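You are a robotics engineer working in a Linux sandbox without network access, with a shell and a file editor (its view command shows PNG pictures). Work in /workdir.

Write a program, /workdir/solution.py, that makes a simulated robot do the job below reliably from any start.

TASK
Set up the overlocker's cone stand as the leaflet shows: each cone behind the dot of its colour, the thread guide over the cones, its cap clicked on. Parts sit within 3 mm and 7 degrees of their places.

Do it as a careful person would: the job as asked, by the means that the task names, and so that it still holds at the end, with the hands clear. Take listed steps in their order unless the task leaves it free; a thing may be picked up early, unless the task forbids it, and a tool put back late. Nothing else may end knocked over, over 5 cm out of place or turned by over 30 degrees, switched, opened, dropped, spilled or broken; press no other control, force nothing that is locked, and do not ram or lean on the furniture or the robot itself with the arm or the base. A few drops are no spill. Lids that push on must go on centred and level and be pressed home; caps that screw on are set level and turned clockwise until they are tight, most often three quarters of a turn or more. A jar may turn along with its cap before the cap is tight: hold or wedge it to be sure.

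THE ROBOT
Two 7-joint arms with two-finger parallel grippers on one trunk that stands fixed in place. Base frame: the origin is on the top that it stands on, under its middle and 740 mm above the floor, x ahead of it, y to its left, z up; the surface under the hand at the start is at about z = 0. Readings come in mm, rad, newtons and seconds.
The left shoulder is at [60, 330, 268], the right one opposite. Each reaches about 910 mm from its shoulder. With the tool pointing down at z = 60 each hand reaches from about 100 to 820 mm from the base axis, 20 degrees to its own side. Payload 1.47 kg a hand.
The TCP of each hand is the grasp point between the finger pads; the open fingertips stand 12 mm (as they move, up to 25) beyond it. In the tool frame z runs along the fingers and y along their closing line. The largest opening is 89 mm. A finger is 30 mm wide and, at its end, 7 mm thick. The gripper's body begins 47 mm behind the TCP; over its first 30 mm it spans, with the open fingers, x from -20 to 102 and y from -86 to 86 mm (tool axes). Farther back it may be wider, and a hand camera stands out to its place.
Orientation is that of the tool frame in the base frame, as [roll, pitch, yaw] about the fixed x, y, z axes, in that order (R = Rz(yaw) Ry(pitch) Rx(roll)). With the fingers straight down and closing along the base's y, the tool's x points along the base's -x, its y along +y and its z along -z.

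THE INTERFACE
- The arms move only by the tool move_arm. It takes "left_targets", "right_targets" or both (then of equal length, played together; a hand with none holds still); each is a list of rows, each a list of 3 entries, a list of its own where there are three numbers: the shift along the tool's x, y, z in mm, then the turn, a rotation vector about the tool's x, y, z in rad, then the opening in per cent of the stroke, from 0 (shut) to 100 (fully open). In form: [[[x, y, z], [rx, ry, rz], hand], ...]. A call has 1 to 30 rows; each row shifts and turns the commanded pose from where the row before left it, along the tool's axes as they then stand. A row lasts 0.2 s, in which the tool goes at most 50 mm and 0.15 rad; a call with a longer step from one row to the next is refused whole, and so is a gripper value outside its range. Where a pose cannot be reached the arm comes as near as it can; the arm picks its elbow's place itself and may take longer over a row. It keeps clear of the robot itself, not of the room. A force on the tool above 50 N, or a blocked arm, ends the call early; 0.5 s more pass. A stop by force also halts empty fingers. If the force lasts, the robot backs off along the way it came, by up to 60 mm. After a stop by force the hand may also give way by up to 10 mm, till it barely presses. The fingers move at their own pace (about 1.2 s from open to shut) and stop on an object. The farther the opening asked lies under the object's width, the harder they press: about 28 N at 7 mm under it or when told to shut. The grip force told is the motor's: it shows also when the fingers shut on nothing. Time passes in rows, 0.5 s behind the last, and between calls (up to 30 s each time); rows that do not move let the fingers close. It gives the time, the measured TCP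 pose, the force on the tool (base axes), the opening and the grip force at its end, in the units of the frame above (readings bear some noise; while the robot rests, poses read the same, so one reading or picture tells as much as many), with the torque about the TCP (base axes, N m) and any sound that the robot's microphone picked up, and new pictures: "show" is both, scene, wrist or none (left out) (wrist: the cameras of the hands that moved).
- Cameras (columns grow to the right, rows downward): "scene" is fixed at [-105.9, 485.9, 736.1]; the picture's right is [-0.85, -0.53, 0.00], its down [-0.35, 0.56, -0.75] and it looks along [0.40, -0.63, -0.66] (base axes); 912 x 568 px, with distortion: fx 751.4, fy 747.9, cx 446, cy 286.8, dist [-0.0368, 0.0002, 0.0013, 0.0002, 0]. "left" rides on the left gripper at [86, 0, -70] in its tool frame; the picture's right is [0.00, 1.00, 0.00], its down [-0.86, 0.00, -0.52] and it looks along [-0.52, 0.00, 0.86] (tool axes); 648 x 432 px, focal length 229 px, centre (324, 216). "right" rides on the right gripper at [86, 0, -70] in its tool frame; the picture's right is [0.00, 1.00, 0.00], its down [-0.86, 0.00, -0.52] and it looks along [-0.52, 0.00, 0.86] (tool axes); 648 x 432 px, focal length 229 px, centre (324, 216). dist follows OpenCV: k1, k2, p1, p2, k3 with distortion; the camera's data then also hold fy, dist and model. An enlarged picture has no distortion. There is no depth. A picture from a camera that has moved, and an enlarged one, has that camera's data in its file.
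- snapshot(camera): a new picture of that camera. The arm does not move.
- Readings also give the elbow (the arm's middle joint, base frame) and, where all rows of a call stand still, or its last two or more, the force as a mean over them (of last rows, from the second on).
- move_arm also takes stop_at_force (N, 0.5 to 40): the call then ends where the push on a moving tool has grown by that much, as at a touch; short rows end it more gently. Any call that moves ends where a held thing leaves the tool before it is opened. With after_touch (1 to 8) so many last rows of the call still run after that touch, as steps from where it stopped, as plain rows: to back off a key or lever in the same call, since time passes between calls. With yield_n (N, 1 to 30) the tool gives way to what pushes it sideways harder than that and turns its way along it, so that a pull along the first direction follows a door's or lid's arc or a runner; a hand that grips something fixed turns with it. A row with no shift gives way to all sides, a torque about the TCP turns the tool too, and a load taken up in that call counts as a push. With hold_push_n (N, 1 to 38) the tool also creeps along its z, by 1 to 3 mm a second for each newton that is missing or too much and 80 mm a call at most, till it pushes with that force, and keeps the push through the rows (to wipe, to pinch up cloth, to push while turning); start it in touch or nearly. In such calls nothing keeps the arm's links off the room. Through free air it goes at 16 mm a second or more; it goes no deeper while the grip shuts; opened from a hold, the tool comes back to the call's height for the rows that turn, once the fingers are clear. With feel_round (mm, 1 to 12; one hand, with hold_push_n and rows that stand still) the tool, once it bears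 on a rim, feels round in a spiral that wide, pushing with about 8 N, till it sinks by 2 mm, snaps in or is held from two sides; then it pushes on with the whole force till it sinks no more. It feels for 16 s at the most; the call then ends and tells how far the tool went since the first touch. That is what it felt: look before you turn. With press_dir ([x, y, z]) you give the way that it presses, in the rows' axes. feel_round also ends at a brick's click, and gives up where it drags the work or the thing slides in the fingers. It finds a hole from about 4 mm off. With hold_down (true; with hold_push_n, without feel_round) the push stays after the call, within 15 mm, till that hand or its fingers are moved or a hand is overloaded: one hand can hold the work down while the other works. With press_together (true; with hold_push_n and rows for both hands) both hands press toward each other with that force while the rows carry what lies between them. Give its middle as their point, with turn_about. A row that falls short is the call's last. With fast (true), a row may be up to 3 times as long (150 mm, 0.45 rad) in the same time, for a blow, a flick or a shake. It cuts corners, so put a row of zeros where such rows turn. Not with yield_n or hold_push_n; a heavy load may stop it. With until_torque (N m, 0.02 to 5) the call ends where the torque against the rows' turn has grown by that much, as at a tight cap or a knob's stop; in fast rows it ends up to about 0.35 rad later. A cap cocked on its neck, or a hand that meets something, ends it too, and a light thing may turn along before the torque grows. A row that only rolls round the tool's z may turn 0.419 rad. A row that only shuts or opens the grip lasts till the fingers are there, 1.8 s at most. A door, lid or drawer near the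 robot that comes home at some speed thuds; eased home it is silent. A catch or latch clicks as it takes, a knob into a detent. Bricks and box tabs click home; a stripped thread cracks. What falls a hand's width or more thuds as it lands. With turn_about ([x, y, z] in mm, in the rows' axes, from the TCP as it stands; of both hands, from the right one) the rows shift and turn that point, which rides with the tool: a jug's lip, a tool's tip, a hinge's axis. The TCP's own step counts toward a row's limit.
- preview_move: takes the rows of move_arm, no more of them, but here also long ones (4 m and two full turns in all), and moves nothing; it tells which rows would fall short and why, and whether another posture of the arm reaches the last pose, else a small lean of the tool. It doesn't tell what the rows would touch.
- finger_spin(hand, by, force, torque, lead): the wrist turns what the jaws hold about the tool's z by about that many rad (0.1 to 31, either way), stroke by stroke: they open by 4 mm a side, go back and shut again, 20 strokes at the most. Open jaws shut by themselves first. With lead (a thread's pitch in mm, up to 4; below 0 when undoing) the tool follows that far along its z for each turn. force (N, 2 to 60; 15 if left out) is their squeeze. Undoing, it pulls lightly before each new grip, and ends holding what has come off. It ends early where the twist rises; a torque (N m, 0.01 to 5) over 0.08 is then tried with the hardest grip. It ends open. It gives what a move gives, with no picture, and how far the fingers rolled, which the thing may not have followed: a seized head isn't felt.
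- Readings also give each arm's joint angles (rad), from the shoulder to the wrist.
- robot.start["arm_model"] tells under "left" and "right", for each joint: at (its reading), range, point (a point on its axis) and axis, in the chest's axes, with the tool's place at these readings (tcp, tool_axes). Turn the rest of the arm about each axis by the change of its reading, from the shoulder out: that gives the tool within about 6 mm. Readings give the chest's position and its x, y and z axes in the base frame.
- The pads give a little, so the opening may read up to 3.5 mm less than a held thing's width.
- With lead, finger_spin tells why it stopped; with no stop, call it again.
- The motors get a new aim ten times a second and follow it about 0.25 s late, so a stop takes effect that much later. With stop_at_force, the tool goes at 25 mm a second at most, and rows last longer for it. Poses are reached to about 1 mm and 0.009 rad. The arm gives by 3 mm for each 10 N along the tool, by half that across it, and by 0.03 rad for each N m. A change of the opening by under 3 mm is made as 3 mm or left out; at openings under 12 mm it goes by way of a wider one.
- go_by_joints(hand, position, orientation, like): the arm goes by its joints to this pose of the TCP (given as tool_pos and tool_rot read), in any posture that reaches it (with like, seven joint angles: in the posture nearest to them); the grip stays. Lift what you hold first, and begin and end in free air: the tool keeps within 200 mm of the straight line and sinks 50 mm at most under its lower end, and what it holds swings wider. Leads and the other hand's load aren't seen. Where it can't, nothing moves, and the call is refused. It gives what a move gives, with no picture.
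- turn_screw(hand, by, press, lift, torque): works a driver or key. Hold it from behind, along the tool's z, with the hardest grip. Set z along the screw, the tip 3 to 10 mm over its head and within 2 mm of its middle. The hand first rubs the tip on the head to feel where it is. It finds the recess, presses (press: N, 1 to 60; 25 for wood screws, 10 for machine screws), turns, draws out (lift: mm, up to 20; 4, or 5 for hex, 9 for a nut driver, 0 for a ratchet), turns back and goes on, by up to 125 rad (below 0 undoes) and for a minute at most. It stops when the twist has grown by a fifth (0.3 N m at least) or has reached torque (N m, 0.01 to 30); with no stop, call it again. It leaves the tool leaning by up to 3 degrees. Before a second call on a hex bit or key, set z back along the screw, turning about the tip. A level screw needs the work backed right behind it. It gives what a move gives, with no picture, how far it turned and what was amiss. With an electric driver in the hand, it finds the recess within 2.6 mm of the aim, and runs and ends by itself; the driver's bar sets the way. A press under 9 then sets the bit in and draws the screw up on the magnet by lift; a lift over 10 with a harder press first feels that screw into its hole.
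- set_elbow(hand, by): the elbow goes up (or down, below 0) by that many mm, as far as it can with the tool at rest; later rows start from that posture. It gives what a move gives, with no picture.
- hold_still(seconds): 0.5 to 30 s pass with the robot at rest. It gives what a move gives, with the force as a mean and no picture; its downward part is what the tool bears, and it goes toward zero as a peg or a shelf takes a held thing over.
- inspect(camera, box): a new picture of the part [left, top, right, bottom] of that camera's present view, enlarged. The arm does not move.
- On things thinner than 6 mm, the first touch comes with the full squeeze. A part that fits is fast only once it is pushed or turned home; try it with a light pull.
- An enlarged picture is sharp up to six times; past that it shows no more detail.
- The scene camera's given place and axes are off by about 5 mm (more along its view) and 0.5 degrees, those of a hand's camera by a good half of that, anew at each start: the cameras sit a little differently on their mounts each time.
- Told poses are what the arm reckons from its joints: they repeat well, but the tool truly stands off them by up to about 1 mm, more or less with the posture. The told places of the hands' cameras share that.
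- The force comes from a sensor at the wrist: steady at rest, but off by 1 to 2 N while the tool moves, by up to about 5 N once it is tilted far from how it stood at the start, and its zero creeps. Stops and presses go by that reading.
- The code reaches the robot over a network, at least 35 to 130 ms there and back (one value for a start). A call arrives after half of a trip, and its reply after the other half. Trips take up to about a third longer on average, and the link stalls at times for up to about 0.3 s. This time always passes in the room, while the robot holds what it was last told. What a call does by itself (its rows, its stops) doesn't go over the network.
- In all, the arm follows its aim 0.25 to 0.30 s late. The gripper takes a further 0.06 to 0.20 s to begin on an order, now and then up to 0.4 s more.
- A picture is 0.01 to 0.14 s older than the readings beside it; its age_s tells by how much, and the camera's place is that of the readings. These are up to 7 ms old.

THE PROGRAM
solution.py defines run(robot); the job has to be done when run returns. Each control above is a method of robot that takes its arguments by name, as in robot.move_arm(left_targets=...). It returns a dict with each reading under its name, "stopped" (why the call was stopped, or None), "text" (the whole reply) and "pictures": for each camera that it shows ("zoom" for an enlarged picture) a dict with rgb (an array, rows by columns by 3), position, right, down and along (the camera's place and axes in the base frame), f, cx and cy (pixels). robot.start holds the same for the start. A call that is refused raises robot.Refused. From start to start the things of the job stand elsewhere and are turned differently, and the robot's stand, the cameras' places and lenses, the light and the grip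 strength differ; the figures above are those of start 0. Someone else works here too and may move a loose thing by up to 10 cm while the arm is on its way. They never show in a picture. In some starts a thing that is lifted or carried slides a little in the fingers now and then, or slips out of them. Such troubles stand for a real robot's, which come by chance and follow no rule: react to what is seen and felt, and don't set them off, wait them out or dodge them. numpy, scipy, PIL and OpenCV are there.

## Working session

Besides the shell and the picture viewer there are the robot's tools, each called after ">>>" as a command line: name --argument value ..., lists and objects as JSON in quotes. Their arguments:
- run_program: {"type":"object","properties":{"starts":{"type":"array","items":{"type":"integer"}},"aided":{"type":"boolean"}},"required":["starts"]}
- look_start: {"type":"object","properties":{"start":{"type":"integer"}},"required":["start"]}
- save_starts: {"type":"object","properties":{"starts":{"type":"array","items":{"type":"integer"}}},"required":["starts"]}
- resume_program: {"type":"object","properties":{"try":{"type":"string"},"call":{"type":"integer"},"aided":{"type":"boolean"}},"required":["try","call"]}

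Start 0 reads:
time: 0.0
left_tool_pos: [411.5, 212.2, 287.5]
left_tool_rot: [3.141, 0.002, 3.142]
left_contact_force: [0.0, 0.0, 0.0]
left_wrist_torque: [0.0, 0.0, 0.0]
left_grip_width: 88.8
left_gripper_force: 0.1
left_joint angles: [1.445, -0.644, -0.871, 2.206, -0.485, 1.405, -2.37]
left_elbow: [81.1, 483.0, 523.1]
right_tool_pos: [448.3, -116.5, 262.1]
right_tool_rot: [-3.142, 0.002, 3.142]
right_contact_force: [0.0, 0.0, 0.0]
right_wrist_torque: [0.0, 0.0, 0.0]
right_grip_width: 88.8
right_gripper_force: 0.0
right_joint angles: [0.641, -0.112, -0.131, 2.065, -0.017, 1.185, -2.627]
right_elbow: [79.9, -324.0, 565.0]
chest position: [0.1, -0.2, 268.1]
chest axes: [[1.0, 0.0, 0.0], [0.0, 1.0, 0.0], [0.0, 0.0, 1.0]]
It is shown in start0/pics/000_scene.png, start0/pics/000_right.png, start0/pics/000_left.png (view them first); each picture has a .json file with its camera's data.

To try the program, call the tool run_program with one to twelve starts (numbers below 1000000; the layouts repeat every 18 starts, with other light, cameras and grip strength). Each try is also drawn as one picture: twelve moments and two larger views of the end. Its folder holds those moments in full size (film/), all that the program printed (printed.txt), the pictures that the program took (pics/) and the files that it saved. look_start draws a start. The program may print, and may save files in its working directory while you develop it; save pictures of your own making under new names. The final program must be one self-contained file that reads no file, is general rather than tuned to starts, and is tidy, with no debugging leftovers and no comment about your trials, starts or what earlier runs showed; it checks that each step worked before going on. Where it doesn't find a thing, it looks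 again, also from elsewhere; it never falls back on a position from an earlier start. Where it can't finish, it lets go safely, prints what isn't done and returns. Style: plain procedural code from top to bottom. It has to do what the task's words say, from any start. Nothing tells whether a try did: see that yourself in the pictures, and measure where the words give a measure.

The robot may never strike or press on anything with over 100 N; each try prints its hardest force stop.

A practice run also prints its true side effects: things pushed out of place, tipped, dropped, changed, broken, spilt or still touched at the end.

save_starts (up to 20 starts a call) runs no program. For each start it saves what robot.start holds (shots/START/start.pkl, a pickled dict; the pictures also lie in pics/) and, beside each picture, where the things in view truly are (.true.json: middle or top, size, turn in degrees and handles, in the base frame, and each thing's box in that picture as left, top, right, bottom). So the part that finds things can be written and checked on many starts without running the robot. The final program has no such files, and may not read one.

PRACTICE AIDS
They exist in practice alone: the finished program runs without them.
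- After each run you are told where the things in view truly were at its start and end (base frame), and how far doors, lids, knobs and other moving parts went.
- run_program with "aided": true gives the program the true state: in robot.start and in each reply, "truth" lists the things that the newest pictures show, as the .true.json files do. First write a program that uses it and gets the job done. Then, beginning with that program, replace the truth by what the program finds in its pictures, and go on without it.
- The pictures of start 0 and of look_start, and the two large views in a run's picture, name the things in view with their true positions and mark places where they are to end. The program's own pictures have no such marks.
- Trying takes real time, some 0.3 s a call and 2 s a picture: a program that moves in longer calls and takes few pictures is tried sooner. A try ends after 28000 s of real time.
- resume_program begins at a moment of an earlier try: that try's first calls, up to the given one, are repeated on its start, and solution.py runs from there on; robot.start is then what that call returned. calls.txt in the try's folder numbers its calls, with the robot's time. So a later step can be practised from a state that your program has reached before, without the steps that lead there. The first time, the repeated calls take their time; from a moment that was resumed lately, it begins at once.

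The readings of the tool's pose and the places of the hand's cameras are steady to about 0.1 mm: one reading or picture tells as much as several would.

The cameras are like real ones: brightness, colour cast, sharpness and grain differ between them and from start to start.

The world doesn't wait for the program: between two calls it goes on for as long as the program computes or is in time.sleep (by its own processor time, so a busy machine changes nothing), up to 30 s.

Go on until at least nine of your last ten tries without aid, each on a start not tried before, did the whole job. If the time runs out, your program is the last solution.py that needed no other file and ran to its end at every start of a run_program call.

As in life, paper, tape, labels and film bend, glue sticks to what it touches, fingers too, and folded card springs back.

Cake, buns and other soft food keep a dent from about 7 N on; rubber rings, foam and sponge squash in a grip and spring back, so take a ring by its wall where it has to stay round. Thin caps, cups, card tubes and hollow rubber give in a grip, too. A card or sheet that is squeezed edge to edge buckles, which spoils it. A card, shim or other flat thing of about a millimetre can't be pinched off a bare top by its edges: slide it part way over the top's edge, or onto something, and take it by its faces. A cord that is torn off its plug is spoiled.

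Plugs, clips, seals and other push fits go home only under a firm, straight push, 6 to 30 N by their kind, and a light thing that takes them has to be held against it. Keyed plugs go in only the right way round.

```bash
cd /workdir; ls -laR . | head -50; cat start0/pics/*.json
```

```text
.:
total 16
drwxr-xr-x  4 agent agent 4096 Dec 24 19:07 .
drwxr-xr-x 22 root  root  4096 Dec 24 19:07 ..
drwxr-xr-x  2 agent agent 4096 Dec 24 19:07 pics
drwxr-xr-x  3 agent agent 4096 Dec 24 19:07 start0

./pics:
total 8
drwxr-xr-x 2 agent agent 4096 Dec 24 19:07 .
drwxr-xr-x 4 agent agent 4096 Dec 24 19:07 ..

./start0:
total 12
drwxr-xr-x 3 agent agent 4096 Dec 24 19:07 .
drwxr-xr-x 4 agent agent 4096 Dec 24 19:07 ..
drwxr-xr-x 2 agent agent 4096 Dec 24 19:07 pics

./start0/pics:
total 1576
drwxr-xr-x 2 agent agent   4096 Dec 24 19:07 .
drwxr-xr-x 3 agent agent   4096 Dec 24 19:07 ..
-rw-r--r-- 1 agent agent    191 Jan  1  1970 000_left.json
-rw-r--r-- 1 agent agent 341212 Jan  1  1970 000_left.png
-rw-r--r-- 1 agent agent    194 Jan  1  1970 000_right.json
-rw-r--r-- 1 agent agent 449965 Jan  1  1970 000_right.png
-rw-r--r-- 1 agent agent    274 Jan  1  1970 000_scene.json
-rw-r--r-- 1 agent agent 795080 Jan  1  1970 000_scene.png
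{"position": [324.2, 212.2, 356.9], "right": [-0.0004, 1.0, 0.0028], "down": [0.8554, -0.0011, 0.518], "along": [0.518, 0.0027, -0.8554], "f": 228.8, "cx": 324.0, "cy": 216.0, "age_s": 0.046}{"position": [361.7, -116.8, 331.1], "right": [-0.0001, 1.0, 0.0027], "down": [0.8549, -0.0013, 0.5188], "along": [0.5188, 0.0024, -0.8549], "f": 228.8, "cx": 324.0, "cy": 216.0, "age_s": 0.051}{"position": [-105.9, 485.9, 736.1], "right": [-0.8452, -0.5344, 0.0], "down": [-0.353, 0.5583, -0.7508], "along": [0.4012, -0.6346, -0.6606], "f": 751.4, "cx": 446.0, "cy": 286.8, "fy": 747.9, "dist": [-0.0368, 0.0002, 0.0013, 0.0002, 0], "model": "radial", "age_s": 0.027}
```

View /workdir/start0/pics/000_scene.png

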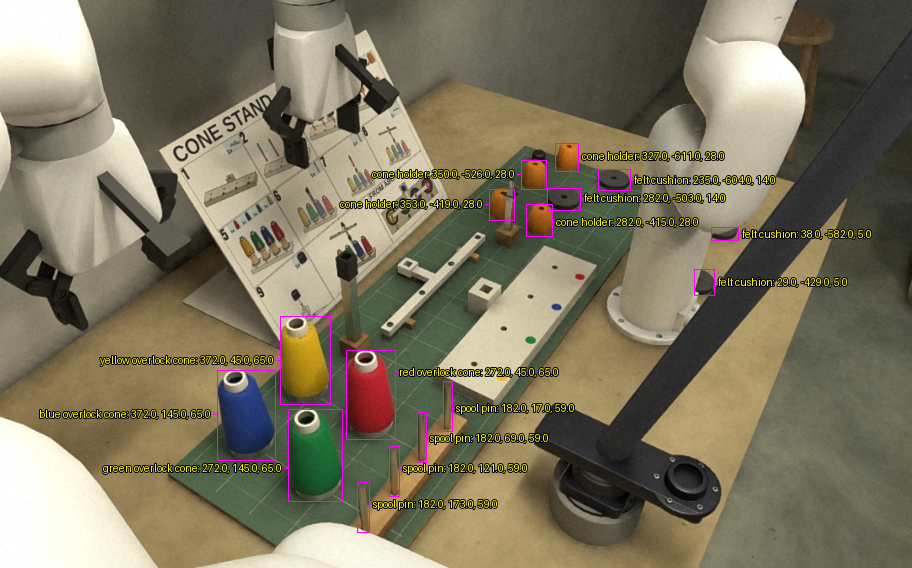

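View /workdir/start0/pics/000_right.png

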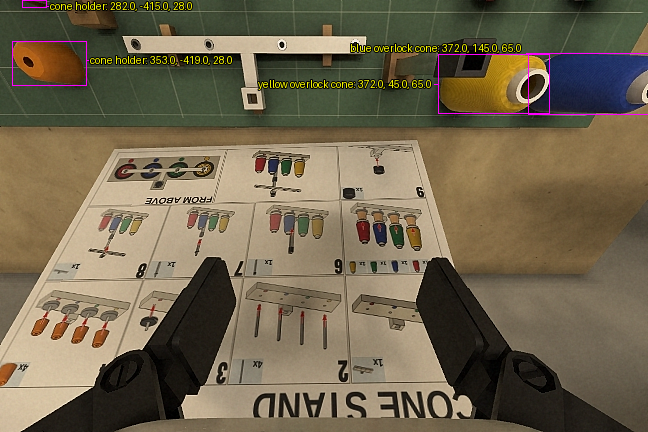

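View /workdir/start0/pics/000_left.png

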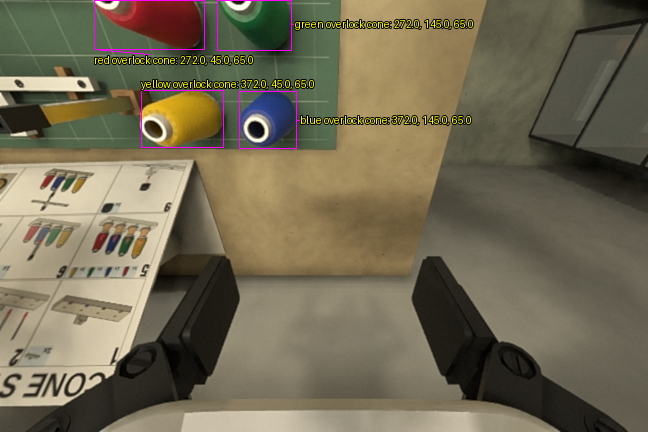

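>>> save_starts --starts '[0,1,2,3,4,5,6,7,8,9,10,11,12,13,14,15,16,17]'

```text
shots/0: start.pkl, pics/000_scene.true.json, pics/000_right.true.json, pics/000_left.true.json
shots/1: start.pkl, pics/000_scene.true.json, pics/000_right.true.json, pics/000_left.true.json
shots/2: start.pkl, pics/000_scene.true.json, pics/000_right.true.json, pics/000_left.true.json
shots/3: start.pkl, pics/000_scene.true.json, pics/000_right.true.json, pics/000_left.true.json
shots/4: start.pkl, pics/000_scene.true.json, pics/000_right.true.json, pics/000_left.true.json
shots/5: start.pkl, pics/000_scene.true.json, pics/000_right.true.json, pics/000_left.true.json
shots/6: start.pkl, pics/000_scene.true.json, pics/000_right.true.json, pics/000_left.true.json
shots/7: start.pkl, pics/000_scene.true.json, pics/000_right.true.json, pics/000_left.true.json
shots/8: start.pkl, pics/000_scene.true.json, pics/000_right.true.json, pics/000_left.true.json
shots/9: start.pkl, pics/000_scene.true.json, pics/000_right.true.json, pics/000_left.true.json
shots/10: start.pkl, pics/000_scene.true.json, pics/000_right.true.json, pics/000_left.true.json
shots/11: start.pkl, pics/000_scene.true.json, pics/000_right.true.json, pics/000_left.true.json
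shots/12: start.pkl, pics/000_scene.true.json, pics/000_right.true.json, pics/000_left.true.json
shots/13: start.pkl, pics/000_scene.true.json, pics/000_right.true.json, pics/000_left.true.json
shots/14: start.pkl, pics/000_scene.true.json, pics/000_right.true.json, pics/000_left.true.json
shots/15: start.pkl, pics/000_scene.true.json, pics/000_right.true.json, pics/000_left.true.json
shots/16: start.pkl, pics/000_scene.true.json, pics/000_right.true.json, pics/000_left.true.json
shots/17: start.pkl, pics/000_scene.true.json, pics/000_right.true.json, pics/000_left.true.json
```

```bash
cd /workdir; nproc; free -g; python3 -c "import cv2,scipy,numpy;print(cv2.__version__,scipy.__version__,numpy.__version__)"; python3 --version; pip list 2>/dev/null | head -50
```

```text
2
               total        used        free      shared  buff/cache   available
Mem:               3           0           3           0           0           3
Swap:              0           0           0
4.12.0 1.16.1 2.3.5
Python 3.13.15
```

```bash
cd /workdir; ls shots/0 shots/0/pics; cat shots/0/pics/000_scene.true.json; echo; python3 -c "
import pickle
s=pickle.load(open('shots/0/start.pkl','rb'))
for k,v in s.items():
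    if k=='pictures':
        for c,p in v.items(): print(c,{a:(b if a!='rgb' else b.shape) for a,b in p.items()})
    else: print(k,v)
"
```

```text
shots/0:
pics
start.pkl

shots/0/pics:
000_left.json
000_left.png
000_left.true.json
000_right.json
000_right.png
000_right.true.json
000_scene.json
000_scene.png
000_scene.true.json
{"time_s": 0.0, "things": [{"name": "spool pin", "centre": [182.0, 173.0, 59.0], "size": [8.0, 8.0, 100.0], "yaw": -90.0, "tilt": 0, "foot_top_z": [9.0, 109.0], "box": [357, 482, 369, 532]}, {"name": "felt cushion", "centre": [29.0, -429.0, 5.0], "size": [54.0, 54.0, 10.0], "yaw": -20.0, "tilt": 0, "foot_top_z": [0.0, 10.0], "box": [694, 269, 714, 295]}, {"name": "cone holder", "centre": [282.0, -415.0, 28.0], "size": [42.0, 42.0, 38.0], "yaw": -90.0, "tilt": 0, "foot_top_z": [9.0, 47.0], "box": [526, 204, 552, 236]}, {"name": "yellow overlock cone", "centre": [372.0, 45.0, 65.0], "size": [58.0, 58.0, 112.0], "yaw": -90.0, "tilt": 0, "foot_top_z": [9.0, 121.0], "box": [280, 316, 330, 404]}, {"name": "spool pin", "centre": [182.0, 121.0, 59.0], "size": [8.0, 8.0, 100.0], "yaw": -90.0, "tilt": 0, "foot_top_z": [9.0, 109.0], "box": [389, 446, 399, 496]}, {"name": "felt cushion", "centre": [38.0, -582.0, 5.0], "size": [54.0, 54.0, 10.0], "yaw": 135.0, "tilt": 0, "foot_top_z": [0.0, 10.0], "box": [711, 227, 738, 240]}, {"name": "cone holder", "centre": [327.0, -611.0, 28.0], "size": [42.0, 42.0, 38.0], "yaw": -95.0, "tilt": 0, "foot_top_z": [9.0, 47.0], "box": [555, 143, 578, 171]}, {"name": "green overlock cone", "centre": [272.0, 145.0, 65.0], "size": [58.0, 58.0, 112.0], "yaw": -90.0, "tilt": 0, "foot_top_z": [9.0, 121.0], "box": [288, 409, 342, 501]}, {"name": "spool pin", "centre": [182.0, 69.0, 59.0], "size": [8.0, 8.0, 100.0], "yaw": -90.0,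 "tilt": 0, "foot_top_z": [9.0, 109.0], "box": [417, 412, 426, 462]}, {"name": "felt cushion", "centre": [235.0, -604.0, 14.0], "size": [54.0, 54.0, 10.0], "yaw": -71.0, "tilt": 0, "foot_top_z": [9.0, 19.0], "box": [598, 169, 630, 190]}, {"name": "cone holder", "centre": [353.0, -419.0, 28.0], "size": [42.0, 42.0, 38.0], "yaw": -76.0, "tilt": 0, "foot_top_z": [9.0, 47.0], "box": [489, 189, 514, 220]}, {"name": "blue overlock cone", "centre": [372.0, 145.0, 65.0], "size": [58.0, 58.0, 112.0], "yaw": -90.0, "tilt": 0, "foot_top_z": [9.0, 121.0], "box": [217, 370, 275, 460]}, {"name": "spool pin", "centre": [182.0, 17.0, 59.0], "size": [8.0, 8.0, 100.0], "yaw": -90.0, "tilt": 0, "foot_top_z": [9.0, 109.0], "box": [443, 381, 452, 431]}, {"name": "felt cushion", "centre": [282.0, -503.0, 14.0], "size": [54.0, 54.0, 10.0], "yaw": -90.0, "tilt": 0, "foot_top_z": [9.0, 19.0], "box": [547, 188, 580, 210]}, {"name": "cone holder", "centre": [350.0, -526.0, 28.0], "size": [42.0, 42.0, 38.0], "yaw": -109.0, "tilt": 0, "foot_top_z": [9.0, 47.0], "box": [521, 160, 546, 189]}, {"name": "red overlock cone", "centre": [272.0, 45.0, 65.0], "size": [58.0, 58.0, 112.0], "yaw": -90.0, "tilt": 0, "foot_top_z": [9.0, 121.0], "box": [346, 350, 395, 439]}]}
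stopped None
text time: 0.0
left_tool_pos: [411.5, 212.2, 287.5]
left_tool_rot: [3.141, 0.002, 3.142]
left_contact_force: [0.0, 0.0, 0.0]
left_wrist_torque: [0.0, 0.0, 0.0]
left_grip_width: 88.8
left_gripper_force: 0.1
left_joint angles: [1.445, -0.644, -0.871, 2.206, -0.485, 1.405, -2.37]
left_elbow: [81.1, 483.0, 523.1]
right_tool_pos: [448.3, -116.5, 262.1]
right_tool_rot: [-3.142, 0.002, 3.142]
right_contact_force: [0.0, 0.0, 0.0]
right_wrist_torque: [0.0, 0.0, 0.0]
right_grip_width: 88.8
right_gripper_force: 0.0
right_joint angles: [0.641, -0.112, -0.131, 2.065, -0.017, 1.185, -2.627]
right_elbow: [79.9, -324.0, 565.0]
chest position: [0.1, -0.2, 268.1]
chest axes: [[1.0, 0.0, 0.0], [0.0, 1.0, 0.0], [0.0, 0.0, 1.0]]
time 0.0
left_tool_pos [411.5, 212.2, 287.5]
left_tool_rot [3.141, 0.002, 3.142]
left_contact_force [0.0, 0.0, 0.0]
left_wrist_torque [0.0, 0.0, 0.0]
left_grip_width 88.8
left_gripper_force 0.1
left_joint angles [1.445, -0.644, -0.871, 2.206, -0.485, 1.405, -2.37]
left_elbow [81.1, 483.0, 523.1]
right_tool_pos [448.3, -116.5, 262.1]
right_tool_rot [-3.142, 0.002, 3.142]
right_contact_force [0.0, 0.0, 0.0]
right_wrist_torque [0.0, 0.0, 0.0]
right_grip_width 88.8
right_gripper_force 0.0
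right_joint angles [0.641, -0.112, -0.131, 2.065, -0.017, 1.185, -2.627]
right_elbow [79.9, -324.0, 565.0]
chest position [0.1, -0.2, 268.1]
chest axes [[1.0, 0.0, 0.0], [0.0, 1.0, 0.0], [0.0, 0.0, 1.0]]
scene {'position': array([-105.9,  485.9,  736.1]), 'right': array([-0.8452, -0.5344,  0.    ]), 'down': array([-0.353 ,  0.5583, -0.7508]), 'along': array([ 0.4012, -0.6346, -0.6606]), 'f': 751.4, 'cx': 446.0, 'cy': 286.8, 'fy': 747.9, 'dist': array([-0.0368,  0.0002,  0.0013,  0.0002,  0.    ]), 'model': 'radial', 'age_s': 0.027, 'rgb': (568, 912, 3)}
right {'position': array([ 361.7, -116.8,  331.1]), 'right': array([-1.0e-04,  1.0e+00,  2.7e-03]), 'down': array([ 0.8549, -0.0013,  0.5188]), 'along': array([ 0.5188,  0.0024, -0.8549]), 'f': 228.8, 'cx': 324.0, 'cy': 216.0, 'age_s': 0.051, 'rgb': (432, 648, 3)}
left {'position': array([324.2, 212.2, 356.9]), 'right': array([-4.0e-04,  1.0e+00,  2.8e-03]), 'down': array([ 0.8554, -0.0011,  0.518 ]), 'along': array([ 0.518 ,  0.0027, -0.8554]), 'f': 228.8, 'cx': 324.0, 'cy': 216.0, 'age_s': 0.046, 'rgb': (432, 648, 3)}
arm_model {'left': {'at': [1.44583, -0.64403, -0.87179, 2.20662, -0.48538, 1.40482, -2.36928], 'range': [[-3.05433, 3.05433], [-2.02458, 2.05949], [-3.05433, 3.05433], [-0.05236, 3.15905], [-3.05433, 3.05433], [-1.65806, 3.10669], [-3.05433, 3.05433]], 'point': [[60.0, 330.0, 0.0], [60.0, 330.0, 0.0], [38.1, 504.5, 234.3], [81.3, 482.7, 254.6], [356.7, 265.2, 266.1], [356.7, 265.2, 266.1], [411.3, 212.2, 169.2]], 'axis': [[0.0, 0.0, -1.0], [0.9922, 0.1246, 0.0], [0.0748, -0.5957, -0.7997], [0.5623, 0.6875, -0.4596], [-0.7071, 0.6879, 0.164], [0.6974, 0.7167, 0.0008], [-0.0014, 0.0002, 1.0]], 'slides': [False, False, False, False, False, False, False], 'tcp': [411.5, 212.1, 19.4], 'tool_axes': [[-1.0, -0.0005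, -0.0014], [-0.0005, 1.0, -0.0002], [0.0014, -0.0002, -1.0]]}, 'right': {'at': [0.64071, -0.11118, -0.13142, 2.06455, -0.01693, 1.18578, -2.62602], 'range': [[-3.05433, 3.05433], [-2.02458, 2.05949], [-3.05433, 3.05433], [-0.05236, 3.15905], [-3.05433, 3.05433], [-1.65806, 3.10669], [-3.05433, 3.05433]], 'point': [[60.0, -330.0, 0.0], [60.0, -330.0, 0.0], [33.9, -349.4, 291.2], [79.5, -324.0, 297.0], [381.6, -154.1, 240.7], [381.6, -154.1, 240.7], [447.9, -116.6, 143.8]], 'axis': [[0.0, 0.0, 1.0], [-0.5977, 0.8017, 0.0], [-0.0889, -0.0663, 0.9938], [-0.4882, 0.8726, 0.0145], [0.8067, 0.4575, -0.3741], [-0.4937, 0.8696, -0.0011], [0.002, -0.0002, -1.0]], 'slides': [False, False, False, False, False, False, False], 'tcp': [448.2, -116.6, -6.0], 'tool_axes': [[-1.0, -0.0009, -0.002], [-0.0009, 1.0, -0.0002], [0.002, -0.0002, -1.0]]}}
```

```bash
cd /workdir; mkdir -p tmp; python3 -c "
import cv2,numpy as np
for k in range(3):
    ims=[cv2.imread(f'shots/{i}/pics/000_scene.png') for i in range(6*k,6*k+6)]
    for j,im in enumerate(ims): cv2.putText(im,str(6*k+j),(10,40),0,1.3,(0,0,255),3)
    m=np.vstack([np.hstack(ims[i:i+2]) for i in (0,2,4)])
    cv2.imwrite(f'tmp/sc{k}.png',m)
"
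```

```text
(no output)
```

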